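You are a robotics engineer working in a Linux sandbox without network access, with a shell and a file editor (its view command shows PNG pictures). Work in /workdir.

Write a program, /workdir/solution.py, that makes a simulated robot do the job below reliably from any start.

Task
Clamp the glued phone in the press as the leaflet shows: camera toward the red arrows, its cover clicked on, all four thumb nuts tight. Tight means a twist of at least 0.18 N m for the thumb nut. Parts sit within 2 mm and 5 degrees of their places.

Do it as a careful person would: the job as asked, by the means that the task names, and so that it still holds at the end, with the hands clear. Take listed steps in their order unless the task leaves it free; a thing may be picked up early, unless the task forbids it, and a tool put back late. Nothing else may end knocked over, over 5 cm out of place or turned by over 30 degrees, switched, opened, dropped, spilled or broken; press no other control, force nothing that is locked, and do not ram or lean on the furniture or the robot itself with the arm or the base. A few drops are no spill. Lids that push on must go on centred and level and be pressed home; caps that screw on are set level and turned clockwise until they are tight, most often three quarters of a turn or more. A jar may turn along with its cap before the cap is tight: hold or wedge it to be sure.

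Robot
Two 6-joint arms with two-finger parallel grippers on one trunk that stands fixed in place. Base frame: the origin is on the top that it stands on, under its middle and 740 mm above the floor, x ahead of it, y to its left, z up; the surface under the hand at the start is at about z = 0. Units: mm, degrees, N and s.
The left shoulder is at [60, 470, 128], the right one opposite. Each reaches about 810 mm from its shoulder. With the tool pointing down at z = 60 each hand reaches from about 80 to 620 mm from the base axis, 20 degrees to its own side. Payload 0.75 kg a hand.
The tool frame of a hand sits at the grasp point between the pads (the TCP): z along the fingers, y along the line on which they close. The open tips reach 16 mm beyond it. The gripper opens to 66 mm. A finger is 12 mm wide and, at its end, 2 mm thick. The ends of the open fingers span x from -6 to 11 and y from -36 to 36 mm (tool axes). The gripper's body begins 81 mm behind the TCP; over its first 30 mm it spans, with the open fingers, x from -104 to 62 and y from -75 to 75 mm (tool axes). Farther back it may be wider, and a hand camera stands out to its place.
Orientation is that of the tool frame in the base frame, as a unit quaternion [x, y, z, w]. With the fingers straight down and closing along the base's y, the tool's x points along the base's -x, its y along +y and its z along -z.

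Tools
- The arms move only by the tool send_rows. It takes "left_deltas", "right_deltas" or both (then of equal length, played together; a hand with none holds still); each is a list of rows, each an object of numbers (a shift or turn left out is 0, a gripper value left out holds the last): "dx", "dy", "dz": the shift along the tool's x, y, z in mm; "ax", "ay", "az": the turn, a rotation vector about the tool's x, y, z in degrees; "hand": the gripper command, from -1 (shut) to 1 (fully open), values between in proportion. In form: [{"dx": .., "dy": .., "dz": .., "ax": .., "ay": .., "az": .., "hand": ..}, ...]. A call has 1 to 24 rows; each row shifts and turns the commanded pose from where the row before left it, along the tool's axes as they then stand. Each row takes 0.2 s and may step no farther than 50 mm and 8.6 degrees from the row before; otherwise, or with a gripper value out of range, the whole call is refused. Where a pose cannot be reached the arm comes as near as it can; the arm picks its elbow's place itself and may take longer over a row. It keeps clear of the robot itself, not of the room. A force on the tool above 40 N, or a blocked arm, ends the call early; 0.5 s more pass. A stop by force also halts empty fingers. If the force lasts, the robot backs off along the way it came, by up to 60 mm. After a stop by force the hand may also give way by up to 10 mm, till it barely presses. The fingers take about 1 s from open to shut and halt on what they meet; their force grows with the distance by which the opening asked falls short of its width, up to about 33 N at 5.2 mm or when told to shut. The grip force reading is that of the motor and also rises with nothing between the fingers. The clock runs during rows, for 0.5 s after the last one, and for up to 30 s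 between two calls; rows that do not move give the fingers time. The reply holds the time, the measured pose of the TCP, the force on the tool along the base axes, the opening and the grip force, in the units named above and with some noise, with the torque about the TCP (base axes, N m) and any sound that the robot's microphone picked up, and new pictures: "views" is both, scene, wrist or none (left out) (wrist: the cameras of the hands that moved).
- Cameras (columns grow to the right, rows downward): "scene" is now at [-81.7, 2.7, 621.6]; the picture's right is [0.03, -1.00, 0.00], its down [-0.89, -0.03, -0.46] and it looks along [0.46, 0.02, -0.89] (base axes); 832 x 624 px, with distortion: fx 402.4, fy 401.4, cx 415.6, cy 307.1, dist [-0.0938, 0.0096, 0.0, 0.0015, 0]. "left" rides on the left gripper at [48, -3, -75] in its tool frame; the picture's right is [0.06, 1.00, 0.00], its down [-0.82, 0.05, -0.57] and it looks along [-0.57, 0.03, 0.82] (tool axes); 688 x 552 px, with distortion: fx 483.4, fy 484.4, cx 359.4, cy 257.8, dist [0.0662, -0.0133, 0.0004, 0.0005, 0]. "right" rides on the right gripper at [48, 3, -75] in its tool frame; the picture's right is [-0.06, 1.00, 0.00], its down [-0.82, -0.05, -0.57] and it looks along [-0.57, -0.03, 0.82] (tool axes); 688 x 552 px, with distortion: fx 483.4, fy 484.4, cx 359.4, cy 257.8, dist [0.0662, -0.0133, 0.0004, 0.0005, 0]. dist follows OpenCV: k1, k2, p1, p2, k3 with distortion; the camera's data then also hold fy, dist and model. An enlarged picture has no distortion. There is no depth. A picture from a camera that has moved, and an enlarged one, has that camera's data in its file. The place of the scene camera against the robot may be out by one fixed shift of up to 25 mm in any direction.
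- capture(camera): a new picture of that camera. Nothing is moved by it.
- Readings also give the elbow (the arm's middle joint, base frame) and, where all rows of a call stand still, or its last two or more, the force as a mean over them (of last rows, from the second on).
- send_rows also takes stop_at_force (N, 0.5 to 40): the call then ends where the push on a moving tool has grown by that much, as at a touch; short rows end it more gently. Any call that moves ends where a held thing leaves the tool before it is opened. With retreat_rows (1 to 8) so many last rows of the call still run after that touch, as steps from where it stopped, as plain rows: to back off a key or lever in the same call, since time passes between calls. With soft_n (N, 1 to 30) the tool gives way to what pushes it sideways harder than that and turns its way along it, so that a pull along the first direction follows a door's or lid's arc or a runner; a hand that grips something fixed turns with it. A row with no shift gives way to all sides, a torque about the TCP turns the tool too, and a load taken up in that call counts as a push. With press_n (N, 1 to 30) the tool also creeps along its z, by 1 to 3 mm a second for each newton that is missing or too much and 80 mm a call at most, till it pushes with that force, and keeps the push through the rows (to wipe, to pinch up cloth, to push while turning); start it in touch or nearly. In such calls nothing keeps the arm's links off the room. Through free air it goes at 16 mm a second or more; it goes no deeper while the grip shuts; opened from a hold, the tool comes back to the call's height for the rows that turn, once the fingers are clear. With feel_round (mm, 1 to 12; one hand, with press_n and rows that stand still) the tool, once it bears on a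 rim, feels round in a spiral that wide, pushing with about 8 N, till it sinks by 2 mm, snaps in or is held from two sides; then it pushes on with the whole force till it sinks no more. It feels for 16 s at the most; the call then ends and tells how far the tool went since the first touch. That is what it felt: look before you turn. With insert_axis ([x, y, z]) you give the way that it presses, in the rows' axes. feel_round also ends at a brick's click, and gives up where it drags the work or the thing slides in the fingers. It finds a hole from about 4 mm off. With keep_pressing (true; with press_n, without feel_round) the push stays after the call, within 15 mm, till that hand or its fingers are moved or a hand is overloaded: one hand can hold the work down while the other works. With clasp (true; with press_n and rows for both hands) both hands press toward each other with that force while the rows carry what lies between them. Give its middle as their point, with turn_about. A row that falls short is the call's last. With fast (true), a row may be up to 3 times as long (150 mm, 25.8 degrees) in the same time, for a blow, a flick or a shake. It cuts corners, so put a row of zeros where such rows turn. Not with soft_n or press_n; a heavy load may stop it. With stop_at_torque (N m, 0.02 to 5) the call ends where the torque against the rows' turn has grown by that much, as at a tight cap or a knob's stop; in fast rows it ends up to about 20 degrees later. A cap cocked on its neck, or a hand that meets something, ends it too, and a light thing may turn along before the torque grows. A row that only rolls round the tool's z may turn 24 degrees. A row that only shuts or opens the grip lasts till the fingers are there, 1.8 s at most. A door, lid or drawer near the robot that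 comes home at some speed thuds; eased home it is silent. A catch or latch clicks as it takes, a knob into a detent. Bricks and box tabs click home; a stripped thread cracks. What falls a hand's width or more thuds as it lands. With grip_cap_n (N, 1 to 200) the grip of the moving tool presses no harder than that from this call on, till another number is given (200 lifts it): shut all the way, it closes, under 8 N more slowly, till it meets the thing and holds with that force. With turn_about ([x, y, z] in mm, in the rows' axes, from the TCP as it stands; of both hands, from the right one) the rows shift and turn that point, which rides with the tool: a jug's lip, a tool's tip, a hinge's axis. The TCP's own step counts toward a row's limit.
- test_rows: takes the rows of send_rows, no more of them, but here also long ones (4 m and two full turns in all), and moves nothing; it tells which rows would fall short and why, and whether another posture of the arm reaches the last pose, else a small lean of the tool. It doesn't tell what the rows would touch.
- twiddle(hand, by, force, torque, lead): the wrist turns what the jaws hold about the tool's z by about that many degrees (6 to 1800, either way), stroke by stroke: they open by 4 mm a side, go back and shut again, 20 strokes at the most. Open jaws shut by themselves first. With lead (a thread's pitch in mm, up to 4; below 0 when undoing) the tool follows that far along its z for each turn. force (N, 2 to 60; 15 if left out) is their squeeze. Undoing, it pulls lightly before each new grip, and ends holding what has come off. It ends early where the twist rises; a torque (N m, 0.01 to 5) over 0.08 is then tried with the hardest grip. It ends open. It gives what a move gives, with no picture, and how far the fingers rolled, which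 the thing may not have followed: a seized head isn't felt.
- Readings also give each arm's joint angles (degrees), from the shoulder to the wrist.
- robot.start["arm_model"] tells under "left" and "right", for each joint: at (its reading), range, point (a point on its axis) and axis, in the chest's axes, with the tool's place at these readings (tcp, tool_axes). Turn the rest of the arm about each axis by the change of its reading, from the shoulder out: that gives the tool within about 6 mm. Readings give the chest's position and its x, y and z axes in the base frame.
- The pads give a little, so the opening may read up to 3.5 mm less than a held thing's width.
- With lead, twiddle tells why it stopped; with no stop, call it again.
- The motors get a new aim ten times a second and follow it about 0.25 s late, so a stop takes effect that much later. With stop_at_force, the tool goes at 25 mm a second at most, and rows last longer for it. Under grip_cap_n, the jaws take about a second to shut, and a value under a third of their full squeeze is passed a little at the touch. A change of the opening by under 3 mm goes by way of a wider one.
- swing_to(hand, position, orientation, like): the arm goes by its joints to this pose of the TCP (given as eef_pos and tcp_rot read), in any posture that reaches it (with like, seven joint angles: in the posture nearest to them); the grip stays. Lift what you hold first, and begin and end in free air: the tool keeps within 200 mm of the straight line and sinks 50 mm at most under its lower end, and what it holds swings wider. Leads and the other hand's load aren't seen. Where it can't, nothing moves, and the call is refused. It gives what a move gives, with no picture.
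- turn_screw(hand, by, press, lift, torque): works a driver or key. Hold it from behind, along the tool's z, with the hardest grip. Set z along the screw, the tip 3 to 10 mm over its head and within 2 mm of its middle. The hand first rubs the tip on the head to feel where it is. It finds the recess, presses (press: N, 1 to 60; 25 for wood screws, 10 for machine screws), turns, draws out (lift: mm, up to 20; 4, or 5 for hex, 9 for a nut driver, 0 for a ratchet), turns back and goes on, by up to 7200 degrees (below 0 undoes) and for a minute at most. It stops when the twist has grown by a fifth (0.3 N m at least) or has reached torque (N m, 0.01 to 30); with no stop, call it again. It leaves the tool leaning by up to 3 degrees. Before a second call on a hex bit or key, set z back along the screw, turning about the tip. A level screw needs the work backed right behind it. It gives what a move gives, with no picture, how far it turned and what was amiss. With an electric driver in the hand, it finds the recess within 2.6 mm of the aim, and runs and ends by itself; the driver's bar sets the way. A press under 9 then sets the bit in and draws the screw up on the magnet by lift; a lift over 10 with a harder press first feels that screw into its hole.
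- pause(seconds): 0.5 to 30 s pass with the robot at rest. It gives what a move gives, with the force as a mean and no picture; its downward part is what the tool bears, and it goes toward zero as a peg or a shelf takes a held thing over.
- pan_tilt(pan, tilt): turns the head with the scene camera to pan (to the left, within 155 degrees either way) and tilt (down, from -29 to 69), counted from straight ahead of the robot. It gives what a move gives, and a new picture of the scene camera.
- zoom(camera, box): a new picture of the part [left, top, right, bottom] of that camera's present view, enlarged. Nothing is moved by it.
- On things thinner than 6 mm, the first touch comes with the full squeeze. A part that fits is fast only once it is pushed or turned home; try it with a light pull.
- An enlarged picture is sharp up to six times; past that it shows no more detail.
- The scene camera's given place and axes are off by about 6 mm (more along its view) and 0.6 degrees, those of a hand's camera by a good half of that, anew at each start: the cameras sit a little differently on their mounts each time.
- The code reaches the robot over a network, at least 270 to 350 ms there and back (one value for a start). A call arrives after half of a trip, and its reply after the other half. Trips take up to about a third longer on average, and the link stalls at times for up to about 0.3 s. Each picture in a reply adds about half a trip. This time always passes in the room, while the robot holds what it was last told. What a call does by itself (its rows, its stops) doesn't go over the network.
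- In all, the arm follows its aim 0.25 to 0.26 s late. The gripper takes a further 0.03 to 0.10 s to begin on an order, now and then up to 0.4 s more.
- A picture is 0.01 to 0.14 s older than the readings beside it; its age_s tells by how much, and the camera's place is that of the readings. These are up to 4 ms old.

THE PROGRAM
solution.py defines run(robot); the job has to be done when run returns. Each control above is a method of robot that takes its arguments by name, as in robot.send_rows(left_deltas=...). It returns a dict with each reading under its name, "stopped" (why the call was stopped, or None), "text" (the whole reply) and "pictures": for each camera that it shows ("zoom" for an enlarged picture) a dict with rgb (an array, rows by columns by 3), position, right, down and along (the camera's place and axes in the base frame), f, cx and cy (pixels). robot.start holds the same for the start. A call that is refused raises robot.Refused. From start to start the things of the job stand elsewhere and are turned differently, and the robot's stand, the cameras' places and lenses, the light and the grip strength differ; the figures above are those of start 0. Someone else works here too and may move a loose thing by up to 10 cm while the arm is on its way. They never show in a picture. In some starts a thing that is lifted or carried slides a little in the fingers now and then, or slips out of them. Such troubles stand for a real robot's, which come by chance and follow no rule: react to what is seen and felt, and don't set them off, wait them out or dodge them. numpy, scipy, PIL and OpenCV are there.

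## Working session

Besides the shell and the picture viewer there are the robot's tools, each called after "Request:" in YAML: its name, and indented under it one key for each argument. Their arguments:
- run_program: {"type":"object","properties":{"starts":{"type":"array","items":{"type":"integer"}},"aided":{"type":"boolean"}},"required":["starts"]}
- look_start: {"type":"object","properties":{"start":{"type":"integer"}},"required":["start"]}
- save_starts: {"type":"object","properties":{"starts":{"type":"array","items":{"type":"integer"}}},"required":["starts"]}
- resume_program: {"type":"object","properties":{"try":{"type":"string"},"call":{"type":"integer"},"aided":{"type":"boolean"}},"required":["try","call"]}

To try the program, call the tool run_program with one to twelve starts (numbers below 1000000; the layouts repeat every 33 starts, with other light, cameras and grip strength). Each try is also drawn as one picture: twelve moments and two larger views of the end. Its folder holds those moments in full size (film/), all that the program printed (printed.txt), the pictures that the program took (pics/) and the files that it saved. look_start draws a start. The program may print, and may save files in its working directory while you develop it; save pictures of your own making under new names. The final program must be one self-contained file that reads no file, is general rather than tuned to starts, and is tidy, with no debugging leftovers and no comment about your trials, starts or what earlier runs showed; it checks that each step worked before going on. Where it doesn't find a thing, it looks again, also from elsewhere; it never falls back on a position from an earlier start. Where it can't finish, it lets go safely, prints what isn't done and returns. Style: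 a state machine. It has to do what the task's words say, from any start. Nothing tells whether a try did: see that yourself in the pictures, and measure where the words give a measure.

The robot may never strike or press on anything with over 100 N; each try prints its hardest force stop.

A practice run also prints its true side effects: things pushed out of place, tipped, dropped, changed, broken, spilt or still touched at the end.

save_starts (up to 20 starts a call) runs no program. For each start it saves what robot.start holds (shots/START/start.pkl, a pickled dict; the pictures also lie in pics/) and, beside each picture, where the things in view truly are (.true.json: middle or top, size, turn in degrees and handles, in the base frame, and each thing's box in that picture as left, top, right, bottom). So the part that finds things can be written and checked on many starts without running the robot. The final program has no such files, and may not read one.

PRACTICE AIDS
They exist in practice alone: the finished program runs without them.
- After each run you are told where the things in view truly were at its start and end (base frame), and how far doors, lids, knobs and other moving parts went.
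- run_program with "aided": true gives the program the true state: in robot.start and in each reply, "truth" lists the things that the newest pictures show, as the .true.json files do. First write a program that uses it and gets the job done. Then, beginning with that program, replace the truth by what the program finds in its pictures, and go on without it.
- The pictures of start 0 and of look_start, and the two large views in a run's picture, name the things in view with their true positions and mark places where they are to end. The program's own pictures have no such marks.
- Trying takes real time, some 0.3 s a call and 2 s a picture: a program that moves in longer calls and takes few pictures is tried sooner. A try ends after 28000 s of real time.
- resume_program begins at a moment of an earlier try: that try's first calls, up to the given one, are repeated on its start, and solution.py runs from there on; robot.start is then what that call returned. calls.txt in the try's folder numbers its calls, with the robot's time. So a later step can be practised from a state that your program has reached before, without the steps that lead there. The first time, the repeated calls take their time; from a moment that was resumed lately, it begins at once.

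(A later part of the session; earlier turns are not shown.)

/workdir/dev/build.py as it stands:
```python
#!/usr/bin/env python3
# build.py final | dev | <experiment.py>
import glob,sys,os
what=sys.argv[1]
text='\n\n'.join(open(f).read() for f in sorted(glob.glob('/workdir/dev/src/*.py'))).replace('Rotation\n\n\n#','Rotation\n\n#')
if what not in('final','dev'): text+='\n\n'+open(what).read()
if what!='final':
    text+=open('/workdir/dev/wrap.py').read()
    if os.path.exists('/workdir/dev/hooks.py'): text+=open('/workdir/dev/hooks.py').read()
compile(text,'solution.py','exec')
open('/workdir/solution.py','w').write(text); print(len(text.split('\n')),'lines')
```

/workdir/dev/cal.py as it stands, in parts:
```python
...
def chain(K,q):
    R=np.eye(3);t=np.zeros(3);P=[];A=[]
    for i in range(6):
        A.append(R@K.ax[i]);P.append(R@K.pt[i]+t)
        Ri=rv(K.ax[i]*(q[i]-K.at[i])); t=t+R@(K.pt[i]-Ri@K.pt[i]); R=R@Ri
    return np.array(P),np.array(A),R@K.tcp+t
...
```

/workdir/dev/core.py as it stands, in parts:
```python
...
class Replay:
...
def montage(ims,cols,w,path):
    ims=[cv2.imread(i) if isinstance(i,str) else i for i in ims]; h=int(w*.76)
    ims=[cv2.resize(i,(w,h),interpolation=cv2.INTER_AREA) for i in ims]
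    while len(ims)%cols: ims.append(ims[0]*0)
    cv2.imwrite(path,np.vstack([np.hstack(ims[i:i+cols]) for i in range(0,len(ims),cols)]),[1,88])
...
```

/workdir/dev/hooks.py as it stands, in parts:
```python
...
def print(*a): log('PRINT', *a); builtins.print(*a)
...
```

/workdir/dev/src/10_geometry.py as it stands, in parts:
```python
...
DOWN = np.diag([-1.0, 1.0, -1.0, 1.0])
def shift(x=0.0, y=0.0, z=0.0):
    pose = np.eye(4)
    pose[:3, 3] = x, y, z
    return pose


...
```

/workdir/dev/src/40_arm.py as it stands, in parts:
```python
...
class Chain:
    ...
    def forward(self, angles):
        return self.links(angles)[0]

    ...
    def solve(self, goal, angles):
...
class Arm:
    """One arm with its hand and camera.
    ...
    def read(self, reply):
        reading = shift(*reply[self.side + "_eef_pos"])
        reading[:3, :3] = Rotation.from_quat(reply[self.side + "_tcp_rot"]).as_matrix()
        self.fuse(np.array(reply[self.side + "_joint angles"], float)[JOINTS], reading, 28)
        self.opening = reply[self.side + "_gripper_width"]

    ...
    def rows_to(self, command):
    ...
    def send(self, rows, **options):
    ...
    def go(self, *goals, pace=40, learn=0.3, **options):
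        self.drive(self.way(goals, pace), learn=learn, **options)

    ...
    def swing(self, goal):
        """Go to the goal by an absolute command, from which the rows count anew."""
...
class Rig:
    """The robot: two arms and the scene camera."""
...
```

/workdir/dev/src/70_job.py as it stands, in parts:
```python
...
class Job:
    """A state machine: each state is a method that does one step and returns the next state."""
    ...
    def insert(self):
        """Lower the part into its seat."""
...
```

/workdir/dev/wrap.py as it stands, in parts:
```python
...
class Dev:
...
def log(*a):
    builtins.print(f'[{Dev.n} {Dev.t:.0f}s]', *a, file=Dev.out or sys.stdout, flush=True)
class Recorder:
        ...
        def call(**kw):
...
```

```bash
cd /workdir && cat > tmp/t13.py <<'EOF'
exec(open('/workdir/dev/core.py').read())
run=sys.argv[1]; lo,hi=int(sys.argv[2]),int(sys.argv[3])
R=Replay(run,hi)
d=Arm.drive
def drive(s,steps,*a,**k):
    q0=s.angles.copy(); d(s,steps,*a,**k)
    if R.n>=lo:
        qc=s.chain.solve(s.command,s.angles)
        print(R.n,len(steps),'want',steps[-1]-q0,'got',s.angles-q0,'lag',s.angles-qc)
Arm.drive=drive
try: run_=Job(R); run_.run(run_.calibrate)
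except End: pass
EOF
python3 tmp/t13.py runs/012_start0 48 99
```

```text
48 11 want [ 28.91  24.72  12.53  -0.02 -35.62  28.01] got [ 28.79  24.53  12.50   0.03 -35.41  27.91] lag [-0.13 -0.07 -0.11  0.02  0.50 -0.13]
50 3 want [ 0.30  3.15  2.92 -0.07 -6.14  0.18] got [ 0.04  3.26  2.72  0.09 -5.98 -0.08] lag [-0.44  0.16 -0.29  0.13  0.52 -0.25]
51 1 want [ 0.00  0.02  0.00  0.42  0.12 -0.30] got [-0.03  0.03 -0.02  0.43  0.36 -0.14] lag [-0.07  1.13  0.22 -0.18 -0.03  0.28]
52 1 want [ 0.00  0.01  0.00  0.05 -0.22 -0.21] got [-0.00  0.01 -0.00  0.23 -0.70 -0.55] lag [-0.05  1.11  0.24 -0.01 -0.08 -0.14]
53 1 want [ 0.00  0.01  0.00 -0.18  0.49  0.35] got [ 0.01 -0.01  0.01 -0.11  0.44  0.36] lag [-0.04  1.10  0.26  0.23 -0.21 -0.18]
54 3 want [ 0.28  0.70  0.78 -0.71 -1.65  0.59] got [ 0.32  0.74  0.86 -0.81 -1.61  0.70] lag [-0.21  0.13 -0.08  0.09  0.20 -0.08]
56 3 want [-0.00 -1.44 -1.02  0.00  2.47 -0.01] got [-0.00 -1.14 -0.84 -0.13  2.42  0.14] lag [-0.04  2.43  0.82 -0.10 -0.23  0.07]
57 16 want [  3.40  28.80 -53.45   0.23  24.27   3.18] got [  3.32  29.13 -53.63   0.13  24.60   2.79] lag [-0.11  0.44 -0.31 -0.02  0.50 -0.44]
59 3 want [ 0.14 -0.38  2.31 -0.05 -2.63  0.35] got [ 0.00 -0.02  2.32  0.08 -2.57  0.12] lag [-0.14  2.57 -0.17  0.11  0.33 -0.38]
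60 1 want [ 0.00 -0.36  0.00  0.22 -0.07  0.04] got [-0.02 -0.04  0.04 -0.00 -0.32 -0.01] lag [-0.06  2.64  0.30 -0.32  0.04 -0.10]
61 1 want [ 0.00 -0.34  0.00  0.27  0.21  0.02] got [ 0.03 -0.03  0.03  0.11  0.20  0.01] lag [-0.01  2.79  0.28 -0.37 -0.21 -0.09]
62 1 want [ 0.00 -0.32  0.00  0.07 -0.02  0.06] got [-0.00 -0.05 -0.05  0.39  0.24  0.26] lag [-0.04  2.90  0.21  0.03  0.23 -0.03]
63 1 want [ 0.00 -0.24  0.00 -0.31 -0.21 -0.20] got [ 0.02 -0.01  0.00 -0.41 -0.09 -0.36] lag [-0.02  3.00  0.26  0.07  0.29 -0.13]
64 3 want [ 0.00  0.23  0.59 -0.00 -0.81  0.00] got [-0.00  0.08  0.42  0.02 -0.65 -0.00] lag [-0.04  0.05 -0.35  0.01  0.39 -0.09]
65 2 want [ 0.00  0.10  0.26 -0.00 -0.36  0.00] got [ 0.03  0.01  0.71  0.01 -0.91  0.28] lag [-0.01  1.50  0.28  0.00 -0.33  0.20]
66 3 want [ 0.00  0.26  0.54 -0.00 -0.80  0.00] got [-0.02 -0.23  0.60  0.01 -0.69 -0.01] lag [-0.06 -0.28 -0.12  0.01  0.33 -0.10]
67 2 want [ 0.00  0.22  0.44 -0.00 -0.66  0.00] got [-0.01  0.05  0.22  0.01 -0.30  0.03] lag [-0.05  0.04 -0.40  0.00  0.59 -0.05]
69 4 want [ 0.00 -0.89 -2.18  0.00  3.08  0.00] got [-0.01 -0.66 -2.15  0.03  3.09  0.01] lag [-0.05  3.12  0.73  0.02 -0.19 -0.08]
70 14 want [-32.53 -54.71  36.60   0.04  18.17 -31.73] got [-32.98 -55.81  36.29   0.10  18.40 -31.99] lag [-0.29  1.85  0.40  0.09  0.03 -0.30]
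74 11 want [ 15.34  41.42 -15.17  -0.05 -25.08  14.32] got [ 15.36  41.49 -15.27  -0.12 -24.95  14.49] lag [-0.09  0.27 -0.28 -0.08  0.35  0.04]
76 3 want [ 0.02  1.86  3.47  0.05 -5.47 -0.21] got [ 0.02  1.96  3.40 -0.00 -5.37 -0.02] lag [-0.08  0.33 -0.28 -0.01  0.37  0.02]
77 3 want [-0.00  0.65  0.86  0.05 -1.65 -0.19] got [ 0.01  0.61  1.02  0.00 -1.64 -0.01] lag [-0.10  0.21 -0.07 -0.00  0.31  0.02]
78 1 want [ 0.00 -0.05  0.00  0.02 -0.20 -0.17] got [-0.01 -0.00  0.03  0.09 -0.26 -0.02] lag [-0.12  1.45  0.25  0.08  0.24  0.08]
80 3 want [-0.00 -1.07 -1.15  0.00  2.22 -0.00] got [ 0.03 -0.77 -0.91 -0.01  1.89  0.13] lag [-0.07  2.95  0.86 -0.02 -0.46  0.04]
81 13 want [ 17.53  12.69 -26.24  -0.05  13.42  17.43] got [ 17.63  12.99 -26.33  -0.03  13.58  17.49] lag [-0.01  0.54 -0.28  0.02  0.43  0.02]
83 3 want [-0.14 -0.43  2.31  0.15 -2.46 -0.56] got [-0.01  0.00  2.13  0.11 -2.25 -0.43] lag [-0.01  3.17 -0.39 -0.01  0.53  0.13]
84 1 want [ 0.00 -0.34  0.00 -0.29 -0.04  0.04] got [-0.01 -0.09  0.03 -0.21 -0.14 -0.03] lag [-0.12  3.12  0.25  0.19 -0.07 -0.10]
85 1 want [ 0.00 -0.26  0.00 -0.05  0.07  0.06] got [ 0.03 -0.36  0.24 -0.01  0.01  0.01] lag [-0.08  2.90  0.45  0.20 -0.29 -0.23]
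86 1 want [ 0.00 -0.03  0.00 -0.11 -0.16  0.09] got [-0.00 -0.08  0.38 -0.21 -0.62  0.01] lag [-0.11  1.56  0.59  0.07 -0.07 -0.28]
87 1 want [ 0.00 -0.16  0.00  0.10  0.09  0.08] got [ 0.01 -0.02 -0.08  0.13  0.73 -0.00] lag [-0.10  3.09  0.13 -0.10  0.38 -0.32]
88 3 want [ 0.00  0.29  0.72 -0.00 -1.01  0.01] got [ 0.01  0.19  0.33  0.09 -0.58 -0.00] lag [-0.10  0.23 -0.66  0.09  0.59 -0.12]
89 2 want [ 0.00  0.14  0.33 -0.00 -0.47  0.00] got [ 0.04  0.00  0.08 -0.03 -0.22  0.01] lag [-0.07  0.20 -0.51 -0.02  0.40 -0.11]
90 3 want [-0.19 -0.48 -2.16  0.28  2.38 -0.13] got [-0.00 -0.47 -1.89  0.16  2.20  0.00] lag [ 0.04  3.03  0.95 -0.24 -0.13 -0.02]
92 3 want [-0.36 -0.06  1.49  1.04 -1.36 -0.77] got [-0.26  0.00  2.24  1.10 -1.58 -0.66] lag [ 0.13  1.73  0.48 -0.09 -0.07  0.15]
93 1 want [ 0.00 -0.47  0.00 -0.33 -0.48  0.03] got [-0.00 -0.53  0.41 -0.45 -0.67  0.02] lag [-0.09  2.96  0.77 -0.00 -0.09 -0.09]
94 1 want [ 0.00 -0.16  0.00  0.13 -0.22  0.00] got [-0.02 -0.22  0.38  0.19 -0.50  0.02] lag [-0.11  2.93  0.75 -0.07 -0.23 -0.08]
95 1 want [ 0.00 -0.14  0.00 -0.01 -0.09 -0.05] got [ 0.01 -0.05  0.03  0.00  0.00  0.00] lag [-0.08  3.06  0.39 -0.02  0.07 -0.10]
96 1 want [ 0.00 -0.11  0.00 -0.03 -0.12 -0.04] got [ 0.02 -0.06  0.01 -0.01  0.01  0.01] lag [-0.08  3.06  0.38 -0.03  0.15 -0.10]
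97 3 want [-0.00  0.31  0.76  0.00 -1.07 -0.01] got [ 0.03  0.38  0.44 -0.09 -0.63 -0.07] lag [-0.06  0.40 -0.36 -0.11  0.53 -0.17]
98 2 want [-0.00  0.04  0.10  0.00 -0.15 -0.00] got [ 0.00  0.03  0.23  0.08 -0.57 -0.18] lag [-0.09  1.72  0.53  0.06 -0.34 -0.28]
```

```bash
cd /workdir && ls runs/012_start0/dbg runs/012_start0/pics | tr '\n' ' '; python3 - <<'EOF'
exec(open('/workdir/dev/core.py').read())
import glob
f=sorted(glob.glob('runs/012_start0/dbg/*'))
g=[x for x in f if any(k in x for k in('0049','0058','0071','0082','0102'))]
p=sorted(glob.glob('runs/012_start0/pics/*zoom*'))[-8:-7]
montage(g+p,4,480,'tmp/a.jpg')
EOF
```

```text
runs/012_start0/dbg: 0005_1_calibrate.jpg 0006_2_calibrate.jpg 0045_3___init__.jpg 0049_4_fetch.jpg 0058_5_look_in_hand.jpg 0058_6_aim.jpg 0071_7_inspect.jpg 0075_8_fetch.jpg 0082_10_aim.jpg 0082_9_look_in_hand.jpg 0091_11_look_in_hand.jpg 0091_12_aim.jpg 0102_13_inspect.jpg  runs/012_start0/pics: 000_left.json 000_left.png 000_right.json 000_right.png 000_scene.json 000_scene.png 006_scene.json 006_scene.png 007_zoom.json 007_zoom.png 010_left.json 010_left.png 012_left.json 012_left.png 015_left.json 015_left.png 017_left.json 017_left.png 020_left.json 020_left.png 022_left.json 022_left.png 025_left.json 025_left.png 027_left.json 027_left.png 030_left.json 030_left.png 034_right.json 034_right.png 036_right.json 036_right.png 039_right.json 039_right.png 041_right.json 041_right.png 044_right.json 044_right.png 046_right.json 046_right.png 049_right.json 049_right.png 051_right.json 051_right.png 054_right.json 054_right.png 057_scene.json 057_scene.png 058_scene.json 058_scene.png 059_zoom.json 059_zoom.png 062_left.json 062_left.png 073_left.json 073_left.png 088_zoom.json 088_zoom.png 089_scene.json 089_scene.png 090_zoom.json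 090_zoom.png 092_left.json 092_left.png 101_left.json 101_left.png 111_left.json 111_left.png 124_zoom.json 124_zoom.png 125_scene.json 125_scene.png 126_zoom.json 126_zoom.png 127_zoom.json 127_zoom.png 128_zoom.json 128_zoom.png 129_zoom.json 129_zoom.png 130_zoom.json 130_zoom.png 131_zoom.json 131_zoom.png 132_zoom.json 132_zoom.png 133_zoom.json 133_zoom.png Traceback (most recent call last):
  File "<stdin>", line 6, in <module>
  File "<string>", line 38, in montage
cv2.error: OpenCV(4.12.0) /io/opencv/modules/imgproc/src/resize.cpp:4208: error: (-215:Assertion failed) !ssize.empty() in function 'resize'
```

View /workdir/tmp/a.jpg

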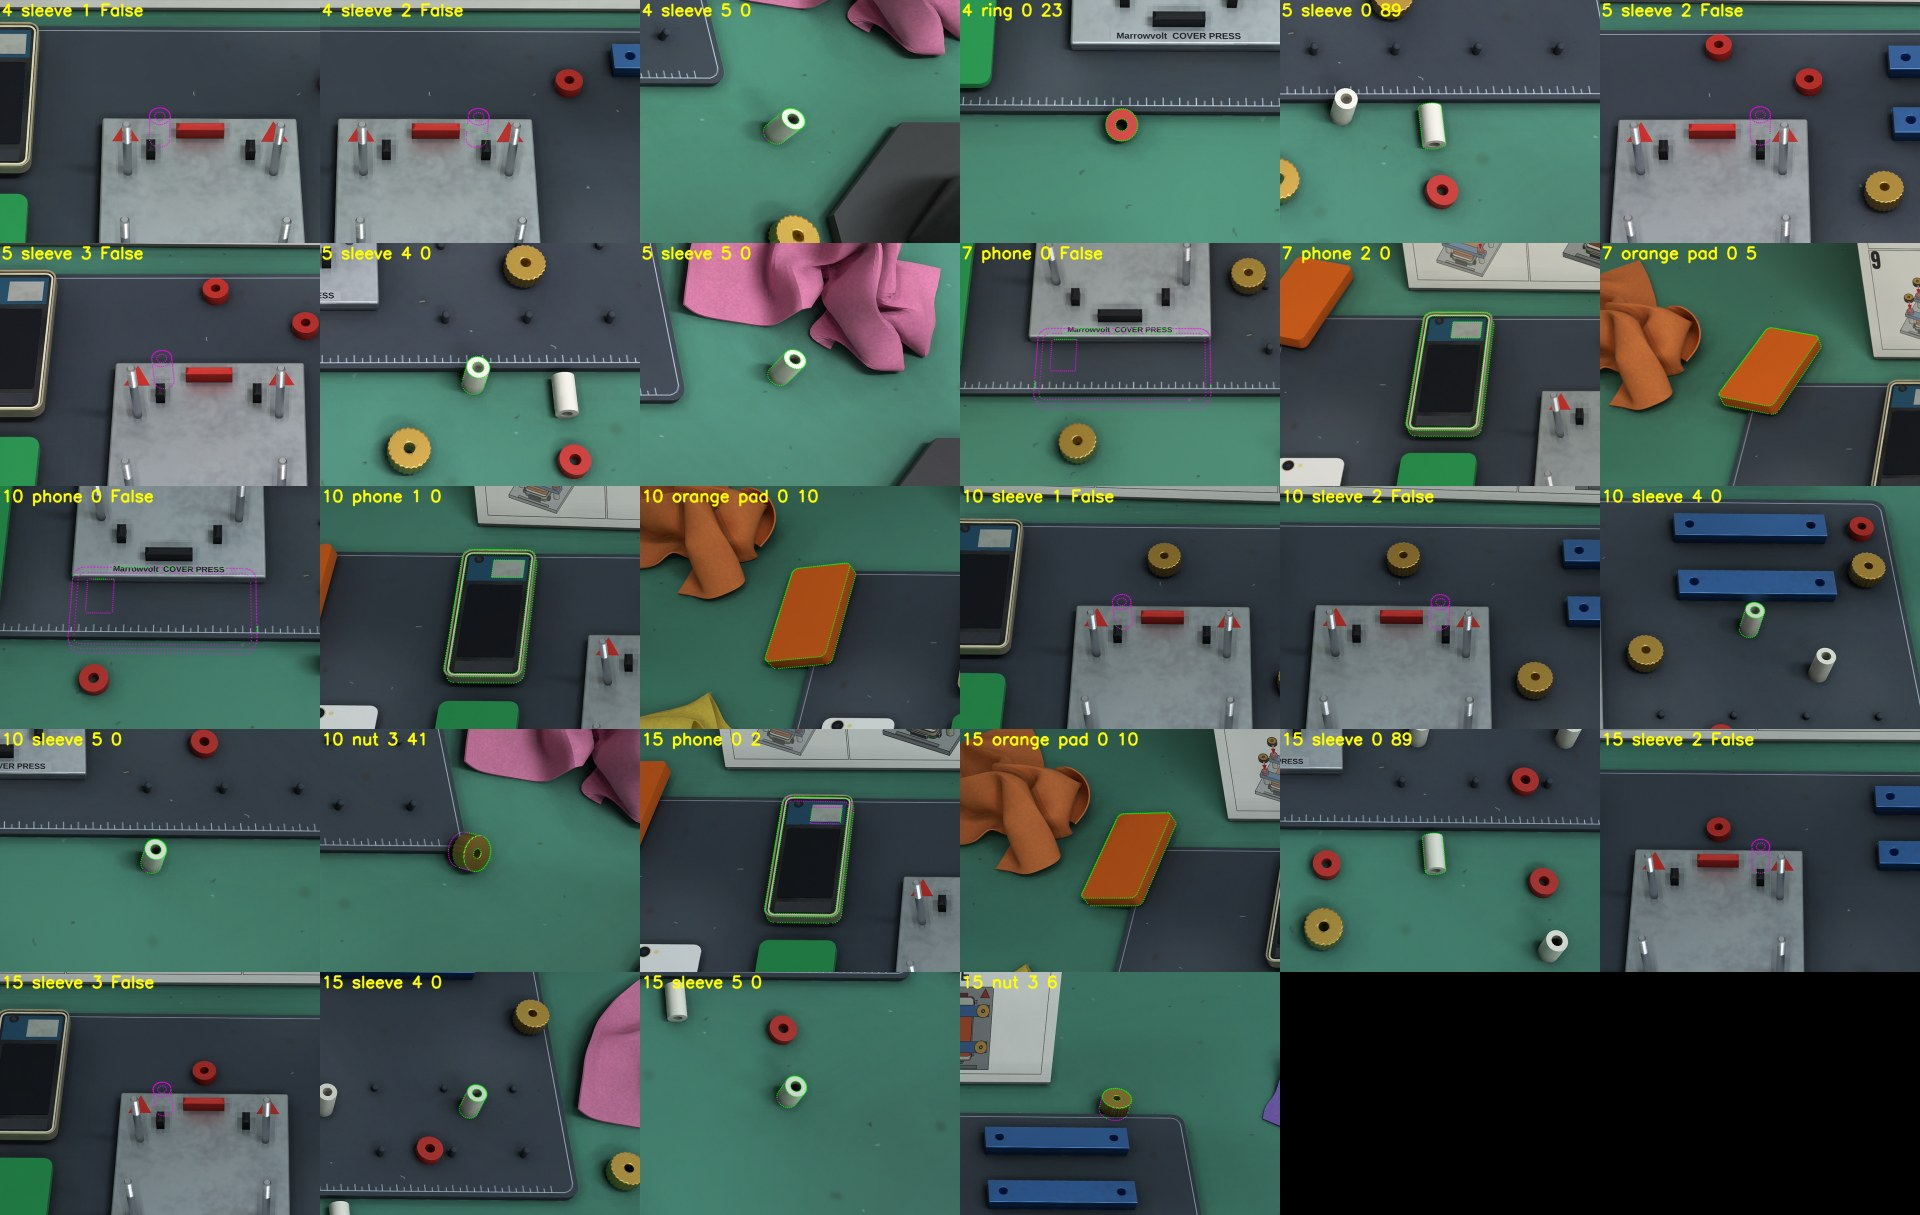

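```bash
cd /workdir && cat > dev/x4.py <<'EOF'
def run(robot):
    rig=Rig(robot); a=rig.arms[0]; Dev.dir=None
    g=shift(320,0,110)@DOWN
    a.go(shift(330,100,200)@DOWN); a.swing(shift(z=40)@g); a.go(g)
    c=a.chain.solve(a.command,a.angles)
    def move(d,n=1,still=1,tag=''):
        nonlocal c
        q=a.angles.copy(); rows=[]
        for i in range(n): rows+=a.rows_to(a.chain.forward(c+d*(i+1)/n))
        c=c+d; a.send(rows+[{'dx':0.}]*still); log(tag,'d',d,'got',a.angles-q,'lag',a.angles-c)
    def wait(t=1.):
        q=a.angles.copy(); rig.call('pause',seconds=t); log('   wait',t,'got',a.angles-q,'lag',a.angles-c)
    wait(); wait(3)
    for j,big,small,n in((4,2,.2,5),(2,2,.25,6),(1,2,.6,7),(0,1,.1,6),(3,2,.2,4)):
        e=np.eye(6)[j]; move(e*big,2); wait(); move(e*small/2); move(e*small/2)
        for i in range(n): move(-e*small)
        wait()
    open('head.txt','w').write('')
EOF
mv dev/hooks.py dev/hooks_.py; python3 dev/build.py dev/x4.py; mv dev/hooks_.py dev/hooks.py
```

```text
1484 lines
```

Request:
run_program:
  starts: [0]

```text
start 0: the program ran to its end; ended at 85 s after 58 calls; force stops 0; side effects: none; picture: runs/013_start0/film.png
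truly, at the start (base frame, mm): green press pad middle [263.0, 117.0, 17.0], turned -90.0 degrees; glued phone middle [407.0, 117.0, 18.0], turned -90.0 degrees; orange press pad middle [490.0, 254.0, 10.0], turned 84.0 degrees; press bar middle [389.0, -211.0, 11.0], turned -90.0 degrees; press bar middle [445.0, -211.0, 11.0], turned -90.0 degrees; stop sleeve middle [183.0, -212.0, 12.0], turned 98.0 degrees; buffer ring middle [478.0, -296.0, 10.0], turned -71.0 degrees; stop sleeve middle [430.0, -58.0, 18.0], turned 70.0 degrees; buffer ring middle [450.0, -113.0, 10.0], turned -58.0 degrees; stop sleeve middle [61.0, -196.0, 12.0], turned -11.0 degrees; buffer ring middle [335.0, -284.0, 10.0], turned -169.0 degrees; stop sleeve middle [182.0, -137.0, 12.0], turned -5.0 degrees; buffer ring middle [125.0, -138.0, 4.0], turned 147.0 degrees; white phone cover middle [263.0, 220.0, 15.0], turned -90.0 degrees; thumb nut middle [107.0, 5.0, 7.0], turned -178.0 degrees; thumb nut middle [172.0, -7.0, 7.0], turned 22.0 degrees
truly, at the end (base frame, mm): green press pad middle [263.0, 117.0, 17.0], turned -90.0 degrees; glued phone middle [407.0, 117.0, 18.0], turned -90.0 degrees; orange press pad middle [490.0, 254.0, 10.0], turned 84.0 degrees; press bar middle [389.0, -211.0, 11.0], turned -90.0 degrees; press bar middle [445.0, -211.0, 11.0], turned -90.0 degrees; stop sleeve middle [183.0, -212.0, 12.0], turned 98.0 degrees; buffer ring middle [478.0, -296.0, 10.0], turned -71.0 degrees; stop sleeve middle [430.0, -58.0, 18.0], turned 70.0 degrees; buffer ring middle [450.0, -113.0, 10.0], turned -58.0 degrees; stop sleeve middle [61.0, -196.0, 12.0], turned -11.0 degrees; buffer ring middle [335.0, -284.0, 10.0], turned -169.0 degrees; stop sleeve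 middle [182.0, -137.0, 12.0], turned -5.0 degrees; buffer ring middle [125.0, -138.0, 4.0], turned 147.0 degrees; white phone cover middle [263.0, 220.0, 15.0], turned -90.0 degrees; thumb nut middle [107.0, 5.0, 7.0], turned -178.0 degrees; thumb nut middle [172.0, -7.0, 7.0], turned 22.0 degrees
```

```bash
cd /workdir; cat runs/013_start0/log.txt | sed 's/ 0\.00/  .  /g; s/-0\.00/  .  /g; s/^\[[0-9]* [0-9]*s\]//' | cut -c1-160
```

```text
    wait 1.0 got [ 0.04  0.03  0.06 -0.01 -0.04  0.01] lag [-0.13  0.01  0.57 -0.08 -0.18 -0.24]
    wait 3 got [ 0.01  0.10  0.08  0.02 -0.02   .  ] lag [-0.11  0.10  0.65 -0.06 -0.20 -0.24]
  d [0.00  .    .    .   2.00  .  ] got [ 0.01  0.19 -0.01  0.08  1.69   .  ] lag [-0.10  0.29  0.64  0.02 -0.51 -0.23]
    wait 1.0 got [  .    0.03   .    0.02  0.09   .  ] lag [-0.10  0.32  0.64  0.04 -0.42 -0.23]
  d [0.00  .    .    .   0.10  .  ] got [ 0.01  0.02   .   -0.02  0.01   .  ] lag [-0.09  0.34  0.64  0.02 -0.51 -0.23]
  d [0.00  .    .    .   0.10  .  ] got [ 0.01 -0.02  0.02   .    0.03   .  ] lag [-0.09  0.32  0.66  0.02 -0.58 -0.23]
  d [  .     .     .     .   -0.20   .  ] got [  .    0.03 -0.01   .    0.01   .  ] lag [-0.09  0.35  0.65  0.02 -0.37 -0.23]
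  d [  .     .     .     .   -0.20   .  ] got [ 0.01  0.05 -0.07  0.02  0.12   .  ] lag [-0.08  0.40  0.59  0.04 -0.05 -0.23]
  d [  .     .     .     .   -0.20   .  ] got [ 0.01  0.01 -0.02   .   -0.02  0.07] lag [-0.07  0.41  0.57  0.03  0.14 -0.16]
  d [  .     .     .     .   -0.20   .  ] got [  .    0.01 -0.02  0.02 -0.04   .  ] lag [-0.08  0.42  0.55  0.05  0.30 -0.16]
  d [  .     .     .     .   -0.20   .  ] got [ 0.01  0.21 -0.41 -0.03 -0.14   .  ] lag [-0.06  0.63  0.13  0.02  0.36 -0.15]
    wait 1.0 got [ 0.02  0.04   .   -0.01   .    0.01] lag [-0.04  0.67  0.14  0.01  0.36 -0.15]
  d [0.00  .   2.00  .    .    .  ] got [  .   -0.01  1.75 -0.01 -0.26 -0.04] lag [-0.05  0.65 -0.11 -0.01  0.10 -0.19]
    wait 1.0 got [  .    0.01  0.07   .   -0.01   .  ] lag [-0.05  0.67 -0.05 -0.01  0.10 -0.19]
  d [0.00  .   0.12  .    .    .  ] got [ 0.04  0.03  0.20   .   -0.12  0.01] lag [-0.01  0.70  0.02 -0.01 -0.02 -0.18]
  d [0.00  .   0.12  .    .    .  ] got [ 0.01  0.01  0.22 -0.07 -0.06   .  ] lag [  .    0.71  0.12 -0.08 -0.09 -0.17]
  d [  .     .   -0.25   .     .     .  ] got [ 0.01 -0.02  0.38   .   -0.18   .  ] lag [ 0.01  0.69  0.75 -0.08 -0.27 -0.17]
  d [  .     .   -0.25   .     .     .  ] got [ 0.01  0.04 -0.08   .    0.09   .  ] lag [ 0.02  0.73  0.92 -0.08 -0.18 -0.17]
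  d [  .     .   -0.25   .     .     .  ] got [  .    0.02 -0.48  0.12  0.20   .  ] lag [ 0.01  0.75  0.70  0.05  0.02 -0.17]
  d [  .     .   -0.25   .     .     .  ] got [-0.01  0.01 -0.13 -0.02 -0.03   .  ] lag [  .    0.76  0.82  0.03 -0.02 -0.17]
  d [  .     .   -0.25   .     .     .  ] got [  .    0.05 -0.42 -0.03  0.02   .  ] lag [  .    0.80  0.65   .    0.01 -0.17]
  d [  .     .   -0.25   .     .     .  ] got [-0.03  0.01 -0.19  0.01 -0.09  0.03] lag [-0.02  0.82  0.72   .   -0.09 -0.14]
    wait 1.0 got [ 0.01 -0.02  0.05 -0.06 -0.04   .  ] lag [-0.01  0.80  0.77 -0.06 -0.12 -0.14]
  d [0.00 2.00  .    .    .    .  ] got [ 0.02  1.33 -0.06  0.10 -0.07 -0.03] lag [ 0.01  0.14  0.71  0.04 -0.19 -0.17]
    wait 1.0 got [-0.01  0.02   .     .   -0.01   .  ] lag [  .    0.15  0.71  0.03 -0.21 -0.17]
  d [0.00 0.30  .    .    .    .  ] got [-0.03  0.04 -0.03  0.06   .   -0.08] lag [-0.03 -0.10  0.68  0.10 -0.21 -0.25]
  d [0.00 0.30  .    .    .    .  ] got [ 0.03  0.75 -0.05 -0.07  0.11  0.01] lag [  .    0.35  0.63  0.03 -0.10 -0.24]
  d [  .   -0.60   .     .     .     .  ] got [-0.03 -0.01 -0.42  0.05  0.40 -0.01] lag [-0.03  0.94  0.21  0.09  0.30 -0.25]
  d [  .   -0.60   .     .     .     .  ] got [  .    0.02  0.12 -0.07 -0.10   .  ] lag [-0.03  1.55  0.33  0.02  0.20 -0.25]
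  d [  .   -0.60   .     .     .     .  ] got [  .   -0.04  0.09 -0.02 -0.19   .  ] lag [-0.03  2.11  0.43   .    0.01 -0.25]
  d [  .   -0.60   .     .     .     .  ] got [-0.01 -0.01  0.01   .   -0.28   .  ] lag [-0.04  2.70  0.43   .   -0.27 -0.25]
  d [  .   -0.60   .     .     .     .  ] got [  .   -0.46  0.07   .    0.07   .  ] lag [-0.04  2.84  0.51  0.01 -0.20 -0.25]
  d [  .   -0.60   .     .     .     .  ] got [  .   -0.66   .   -0.01  0.31   .  ] lag [-0.04  2.78  0.51   .    0.12 -0.25]
  d [  .   -0.60   .     .     .     .  ] got [  .   -0.26 -0.17  0.13 -0.03   .  ] lag [-0.04  3.12  0.34  0.12  0.09 -0.25]
    wait 1.0 got [  .   -0.09 -0.10  0.01  0.04  0.04] lag [-0.03  3.03  0.24  0.14  0.13 -0.21]
  d [1.00  .    .    .    .    .  ] got [ 0.76 -0.51  0.60  0.05 -0.52  0.22] lag [-0.27  2.52  0.84  0.19 -0.39  0.01]
    wait 1.0 got [ 0.01 -0.08  0.09   .   -0.02   .  ] lag [-0.26  2.44  0.93  0.19 -0.40  0.01]
  d [0.05  .    .    .    .    .  ] got [ 0.13 -0.05  0.03  0.02 -0.03  0.04] lag [-0.18  2.39  0.96  0.21 -0.43  0.06]
  d [0.05  .    .    .    .    .  ] got [ 0.01 -0.06  0.05   .   -0.06   .  ] lag [-0.22  2.33  1.01  0.22 -0.49  0.06]
  d [-0.10   .     .     .     .     .  ] got [ 0.02 -0.04  0.02  0.01  0.03  0.01] lag [-0.10  2.30  1.02  0.22 -0.46  0.07]
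  d [-0.10   .     .     .     .     .  ] got [  .   -0.02 -0.02   .     .     .  ] lag [  .    2.28  1.01  0.23 -0.45  0.07]
  d [-0.10   .     .     .     .     .  ] got [-0.02 -0.05   .    0.01 -0.03 -0.01] lag [ 0.09  2.23  1.01  0.24 -0.48  0.06]
  d [-0.10   .     .     .     .     .  ] got [  .   -0.03 -0.01 -0.04   .   -0.10] lag [ 0.19  2.20  1.00  0.20 -0.49 -0.04]
  d [-0.10   .     .     .     .     .  ] got [-0.07 -0.08  0.02 -0.11  0.01  0.15] lag [ 0.22  2.12  1.02  0.09 -0.48  0.11]
  d [-0.10   .     .     .     .     .  ] got [-0.04 -0.02 -0.02   .     .    0.02] lag [ 0.27  2.10  1.01  0.09 -0.47  0.13]
    wait 1.0 got [-0.01  0.01 -0.09  0.02   .     .  ] lag [ 0.27  2.11  0.91  0.11 -0.47  0.13]
  d [0.00  .    .   2.00  .    .  ] got [-0.06 -0.07 -0.22  1.73  0.25 -0.08] lag [ 0.21  2.03  0.69 -0.16 -0.22  0.05]
    wait 1.0 got [-0.02 -0.03 -0.03  0.06  0.01 -0.01] lag [ 0.19  2.00  0.67 -0.10 -0.21  0.05]
  d [0.00  .    .   0.10  .    .  ] got [-0.03   .     .    0.01 -0.02 -0.01] lag [ 0.16  2.00  0.66 -0.20 -0.24  0.03]
  d [0.00  .    .   0.10  .    .  ] got [  .   -0.05  0.05   .   -0.06   .  ] lag [ 0.16  1.95  0.72 -0.30 -0.29  0.03]
  d [  .     .     .   -0.20   .     .  ] got [  .     .   -0.06  0.02  0.02   .  ] lag [ 0.15  1.95  0.65 -0.08 -0.28  0.03]
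  d [  .     .     .   -0.20   .     .  ] got [ 0.02 -0.02 -0.02 -0.03 -0.01 -0.10] lag [ 0.17  1.93  0.63  0.09 -0.29 -0.06]
  d [  .     .     .   -0.20   .     .  ] got [-0.03 -0.04 -0.01 -0.32   .   -0.07] lag [ 0.15  1.89  0.61 -0.03 -0.29 -0.13]
  d [  .     .     .   -0.20   .     .  ] got [  .   -0.04  0.02   .   -0.01   .  ] lag [ 0.15  1.85  0.64  0.17 -0.29 -0.13]
    wait 1.0 got [ 0.01 -0.04  0.04 -0.06 -0.03   .  ] lag [ 0.16  1.81  0.68  0.11 -0.32 -0.13]
 cpu 0
```

```bash
cd /workdir && cat > dev/x4.py <<'EOF'
def run(robot):
    rig=Rig(robot); a=rig.arms[0]; Dev.dir=None
    g=shift(320,0,110)@DOWN
    a.go(shift(330,100,200)@DOWN); a.swing(shift(z=40)@g); a.go(g)
    c=a.chain.solve(a.command,a.angles); t=[0]
    def say(tag,q):
        log(tag,'got',a.angles-q,'lag',a.angles-c,'xyz',(a.reading-g)[:3,3],f'{Dev.t-t[0]:.1f}s'); t[0]=Dev.t
    def rows(tag,R):
        q=a.angles.copy(); a.send(R); say(tag,q)
    def sw(d):
        nonlocal c
        q=a.angles.copy(); c=c+d; a.command=a.chain.forward(c)
        rig.call('swing_to',hand='left',position=a.command[:3,3].tolist(),orientation=Rotation.from_matrix(a.command[:3,:3]).as_quat().tolist(),like=np.insert(a.angles,2,0).tolist()); say(f'sw j{np.argmax(abs(d))+1} {d.sum():+.2f}',q)
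    Z={'dx':0.}
    for i in range(3): rows('zero',[Z]*3)
    for i in range(3): rows('tiny',[{'dz':.01},{'dz':-.01}]*2)
    for i in range(5): rows('cycle',[{'dz':-20},{'dz':-20},Z,{'dz':20},{'dz':12},{'dz':5},{'dz':2},{'dz':1},Z])
    for i in range(4): rows('roll',[{'az':3},{'az':-3},Z])
    sw(np.zeros(6))
    for j,small,n in((2,.2,4),(4,.2,4)):
        e=np.eye(6)[j]
        for i in range(n): sw(e*small)
        for i in range(n+1): sw(-e*small)
    for i in range(2): rows('zero',[Z]*3)
    for i in range(8): rows('dx',[{'dx':.3},Z])
    for i in range(8): rows('dy',[{'dy':.3},Z])
EOF
mv dev/hooks.py dev/hooks_.py; python3 dev/build.py dev/x4.py; mv dev/hooks_.py dev/hooks.py
```

```text
1492 lines
```

Request:
run_program:
  starts: [0]
  aided: true

```text
start 0: the program ran to its end; ended at 77 s after 55 calls; force stops 0; side effects: none; picture: runs/014_start0/film.png
truly, at the start (base frame, mm): green press pad middle [263.0, 117.0, 17.0], turned -90.0 degrees; glued phone middle [407.0, 117.0, 18.0], turned -90.0 degrees; orange press pad middle [490.0, 254.0, 10.0], turned 84.0 degrees; press bar middle [389.0, -211.0, 11.0], turned -90.0 degrees; press bar middle [445.0, -211.0, 11.0], turned -90.0 degrees; stop sleeve middle [183.0, -212.0, 12.0], turned 98.0 degrees; buffer ring middle [478.0, -296.0, 10.0], turned -71.0 degrees; stop sleeve middle [430.0, -58.0, 18.0], turned 70.0 degrees; buffer ring middle [450.0, -113.0, 10.0], turned -58.0 degrees; stop sleeve middle [61.0, -196.0, 12.0], turned -11.0 degrees; buffer ring middle [335.0, -284.0, 10.0], turned -169.0 degrees; stop sleeve middle [182.0, -137.0, 12.0], turned -5.0 degrees; buffer ring middle [125.0, -138.0, 4.0], turned 147.0 degrees; white phone cover middle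 [263.0, 220.0, 15.0], turned -90.0 degrees; thumb nut middle [107.0, 5.0, 7.0], turned -178.0 degrees; thumb nut middle [172.0, -7.0, 7.0], turned 22.0 degrees
truly, at the end (base frame, mm): green press pad middle [263.0, 117.0, 17.0], turned -90.0 degrees; glued phone middle [407.0, 117.0, 18.0], turned -90.0 degrees; orange press pad middle [490.0, 254.0, 10.0], turned 84.0 degrees; press bar middle [389.0, -211.0, 11.0], turned -90.0 degrees; press bar middle [445.0, -211.0, 11.0], turned -90.0 degrees; stop sleeve middle [183.0, -212.0, 12.0], turned 98.0 degrees; buffer ring middle [478.0, -296.0, 10.0], turned -71.0 degrees; stop sleeve middle [430.0, -58.0, 18.0], turned 70.0 degrees; buffer ring middle [450.0, -113.0, 10.0], turned -58.0 degrees; stop sleeve middle [61.0, -196.0, 12.0], turned -11.0 degrees; buffer ring middle [335.0, -284.0, 10.0], turned -169.0 degrees; stop sleeve middle [182.0, -137.0, 12.0], turned -5.0 degrees; buffer ring middle [125.0, -138.0, 4.0], turned 147.0 degrees; white phone cover middle [263.0, 220.0, 15.0], turned -90.0 degrees; thumb nut middle [107.0, 5.0, 7.0], turned -178.0 degrees; thumb nut middle [172.0, -7.0, 7.0], turned 22.0 degrees
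```

```bash
cd /workdir; cat runs/014_start0/log.txt | sed 's/ 0\.00/  .  /g; s/-0\.00/  .  /g; s/^\[[0-9]* [0-9]*s\]//' | cut -c1-160
```

```text
 zero got [  .    0.04  0.02  0.03   .     .  ] lag [ 0.03   .    0.58 -0.14 -0.18 -0.06] xyz [-1.00  2.10 -5.10] 6.3s
 zero got [  .    0.01  0.07 -0.02 -0.02   .  ] lag [ 0.03  0.02  0.65 -0.16 -0.20 -0.06] xyz [-1.00  2.20 -5.60] 1.4s
 zero got [-0.03  0.07  0.02  0.09 -0.05 -0.01] lag [  .    0.08  0.67 -0.07 -0.26 -0.07] xyz [-1.00  2.20 -6.30] 1.5s
 tiny got [  .    0.01  0.07   .   -0.04   .  ] lag [-0.01  0.09  0.74 -0.07 -0.30 -0.07] xyz [-1.00  2.30 -6.80] 1.7s
 tiny got [  .    0.03  0.02 -0.02  0.02   .  ] lag [-0.01  0.12  0.77 -0.09 -0.28 -0.07] xyz [-1.00  2.50 -7.20] 1.6s
 tiny got [ 0.01  0.03  0.02   .   -0.01   .  ] lag [  .    0.15  0.78 -0.09 -0.29 -0.07] xyz [-1.10  2.50 -7.60] 1.7s
 cycle got [-0.01  0.06 -0.33  0.03  0.19  0.03] lag [-0.01  0.21  0.45 -0.06 -0.10 -0.03] xyz [-0.80  2.00 -6.40] 2.7s
 cycle got [-0.01  0.02  0.29 -0.04 -0.12   .  ] lag [-0.02  0.23  0.74 -0.11 -0.22 -0.04] xyz [-0.90  2.70 -8.10] 2.6s
 cycle got [ 0.02  0.22 -0.47  0.03  0.13  0.01] lag [  .    0.45  0.28 -0.08 -0.09 -0.03] xyz [-0.60  1.50 -7.70] 2.7s
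 cycle got [ 0.02  0.06 -0.20 -0.03  0.11  0.01] lag [ 0.01  0.51  0.07 -0.11  0.02 -0.02] xyz [-0.50  1.20 -7.20] 2.7s
 cycle got [-0.01  0.03  0.11  0.03 -0.10 -0.01] lag [  .    0.54  0.19 -0.08 -0.08 -0.03] xyz [-0.50  1.30 -8.10] 2.6s
 roll got [-0.01   .     .    0.08  0.11   .  ] lag [-0.01  0.54  0.18   .    0.02 -0.03] xyz [-0.80  1.50 -8.10] 1.5s
 roll got [ 0.01  0.04 -0.02 -0.10   .   -0.31] lag [  .    0.58  0.16 -0.10  0.02 -0.34] xyz [-0.60  1.60 -8.30] 1.5s
 roll got [-0.03  0.01  0.39 -0.02 -0.31  0.31] lag [-0.02  0.58  0.55 -0.12 -0.29 -0.03] xyz [ -0.50   2.10 -10.40] 1.4s
 roll got [ 0.01  0.02   .     .   -0.01 -0.10] lag [-0.01  0.60  0.56 -0.12 -0.30 -0.14] xyz [ -0.60   2.00 -10.60] 1.5s
 sw j1 +0.00 got [  .     .    0.01   .     .     .  ] lag [-0.02  0.61  0.57 -0.12 -0.29 -0.14] xyz [ -0.60   2.10 -10.70] 1.1s
 sw j3 +0.20 got [ 0.02   .    0.46  0.03 -0.22  0.07] lag [ 0.01  0.61  0.83 -0.09 -0.52 -0.06] xyz [ -1.30   2.70 -13.10] 1.0s
 sw j3 +0.20 got [  .    0.02  0.02 -0.07  0.29   .  ] lag [ 0.01  0.63  0.65 -0.16 -0.23 -0.06] xyz [ -1.70   3.80 -13.40] 1.1s
 sw j3 +0.20 got [ 0.01 -0.02  0.28 -0.02 -0.20   .  ] lag [ 0.02  0.61  0.73 -0.18 -0.42 -0.06] xyz [ -1.90   4.10 -14.60] 1.0s
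 sw j3 +0.20 got [-0.01  0.03  0.03  0.31  0.01 -0.01] lag [ 0.01  0.64  0.56  0.14 -0.41 -0.07] xyz [ -2.90   3.80 -15.10] 1.1s
 sw j3 -0.20 got [  .    0.04 -0.67 -0.10  0.78   .  ] lag [ 0.01  0.68  0.09  0.03  0.37 -0.06] xyz [ -2.70   4.20 -11.90] 1.1s
 sw j3 -0.20 got [  .    0.10 -0.42 -0.03  0.17 -0.04] lag [ 0.01  0.78 -0.13  0.01  0.54 -0.10] xyz [ -2.10   3.40 -10.70] 1.0s
 sw j3 -0.20 got [-0.01  0.01  0.01  0.03 -0.10  0.04] lag [ 0.01  0.80  0.08  0.04  0.44 -0.07] xyz [ -2.00   3.10 -10.90] 1.1s
 sw j3 -0.20 got [ 0.02  0.02 -0.02  0.11 -0.22  0.01] lag [ 0.03  0.82  0.26  0.15  0.21 -0.06] xyz [ -2.10   2.00 -11.00] 1.1s
 sw j3 -0.20 got [  .    0.01 -0.10 -0.03   .     .  ] lag [ 0.03  0.83  0.36  0.11  0.21 -0.06] xyz [ -1.80   1.70 -10.60] 1.0s
 sw j5 +0.20 got [  .   -0.02 -0.02   .     .     .  ] lag [ 0.03  0.81  0.34  0.11  0.02 -0.06] xyz [ -1.80   1.60 -10.30] 1.1s
 sw j5 +0.20 got [-0.01   .     .     .     .     .  ] lag [ 0.02  0.81  0.35  0.11 -0.18 -0.06] xyz [ -1.70   1.70 -10.30] 1.0s
 sw j5 +0.20 got [-0.03  0.04  0.01   .    0.46 -0.01] lag [  .    0.84  0.35  0.11  0.08 -0.07] xyz [ -2.30   3.30 -10.70] 1.1s
 sw j5 +0.20 got [  .    0.05 -0.08   .    0.05   .  ] lag [  .    0.89  0.28  0.11 -0.07 -0.07] xyz [ -2.30   3.30 -10.70] 1.0s
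 sw j5 -0.20 got [0.00  .    .    .    .    .  ] lag [  .    0.89  0.28  0.11  0.13 -0.07] xyz [ -2.30   3.30 -10.70] 1.1s
 sw j5 -0.20 got [  .     .   -0.01   .     .     .  ] lag [  .    0.89  0.26  0.11  0.33 -0.07] xyz [ -2.30   3.20 -10.60] 1.1s
 sw j5 -0.20 got [ 0.02  0.01 -0.02 -0.09 -0.40  0.01] lag [ 0.01  0.90  0.24  0.02  0.13 -0.06] xyz [ -1.40   1.90 -10.60] 1.1s
 sw j5 -0.20 got [  .    0.02  0.01   .   -0.01   .  ] lag [ 0.01  0.91  0.25  0.02  0.32 -0.06] xyz [ -1.40   1.90 -10.80] 1.0s
 sw j5 -0.20 got [  .    0.02 -0.08  0.02   .     .  ] lag [ 0.01  0.93  0.17  0.04  0.52 -0.06] xyz [ -1.30   1.70 -10.60] 1.1s
 zero got [ 0.01   .   -0.02 -0.03 -0.03   .  ] lag [ 0.02  0.93  0.15  0.01  0.50 -0.06] xyz [ -1.20   1.50 -10.50] 1.5s
 zero got [  .    0.06 -0.11   .    0.02   .  ] lag [ 0.03  0.99  0.04  0.01  0.52 -0.06] xyz [ -1.10   1.20 -10.40] 1.4s
 dx got [  .    0.01 -0.01   .   -0.01   .  ] lag [ 0.02  0.99  0.02  0.01  0.51 -0.06] xyz [ -1.00   1.10 -10.40] 1.3s
 dx got [  .    0.02 -0.06  0.02  0.01   .  ] lag [ 0.02  1.01 -0.04  0.03  0.51 -0.06] xyz [ -1.00   1.00 -10.30] 1.3s
 dx got [  .    0.01 -0.01   .   -0.01   .  ] lag [ 0.02  1.02 -0.05  0.03  0.50 -0.06] xyz [ -0.90   0.90 -10.30] 1.2s
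 dx got [0.01 0.01 0.01  .    .    .  ] lag [ 0.03  1.03 -0.04  0.03  0.50 -0.06] xyz [ -1.00   0.90 -10.40] 1.3s
 dx got [ 0.01  0.02  0.01 -0.01  0.01   .  ] lag [ 0.04  1.04 -0.03  0.02  0.52 -0.05] xyz [ -1.10   0.90 -10.60] 1.3s
 dx got [ 0.01  0.01   .     .   -0.01   .  ] lag [ 0.05  1.05 -0.04  0.02  0.51 -0.05] xyz [ -1.20   0.80 -10.70] 1.2s
 dx got [ 0.02  0.01  0.01 -0.02   .    0.01] lag [ 0.07  1.06 -0.03   .    0.51 -0.04] xyz [ -1.30   0.80 -10.80] 1.3s
 dx got [ 0.02 -0.02  0.06   .   -0.03  0.07] lag [0.09 1.04 0.04  .   0.48 0.03] xyz [ -1.50   0.80 -10.90] 1.2s
 dy got [ 0.04  0.01  0.17   .   -0.04  0.01] lag [ 0.13  1.05  0.21   .    0.44  0.04] xyz [ -2.20   1.20 -11.90] 1.3s
 dy got [ 0.01 -0.01  0.06   .   -0.03   .  ] lag [ 0.14  1.03  0.27   .    0.41  0.05] xyz [ -2.30   1.20 -12.10] 1.3s
 dy got [-0.01   .    0.36  0.02 -0.23  0.03] lag [0.13 1.03 0.63 0.02 0.17 0.08] xyz [ -2.50   1.60 -13.90] 1.3s
 dy got [0.00 0.01 0.02  .    .    .  ] lag [0.13 1.04 0.65 0.02 0.18 0.08] xyz [ -2.60   1.70 -14.10] 1.2s
 dy got [  .   -0.03  0.07   .   -0.02   .  ] lag [0.14 1.01 0.71 0.02 0.16 0.08] xyz [ -2.70   1.80 -14.20] 1.3s
 dy got [  .     .    0.27   .   -0.13 -0.04] lag [0.13 1.01 0.99 0.03 0.03 0.04] xyz [ -3.00   2.50 -15.60] 1.2s
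 dy got [  .   -0.01  0.07   .   -0.03   .  ] lag [ 0.13  1.00  1.05  0.03   .    0.04] xyz [ -3.00   2.60 -15.80] 1.3s
 dy got [ 0.01 -0.02  1.02   .   -0.84   .  ] lag [ 0.14  0.98  2.07  0.02 -0.85  0.04] xyz [ -3.60   3.50 -20.90] 1.3s
 cpu 0
```

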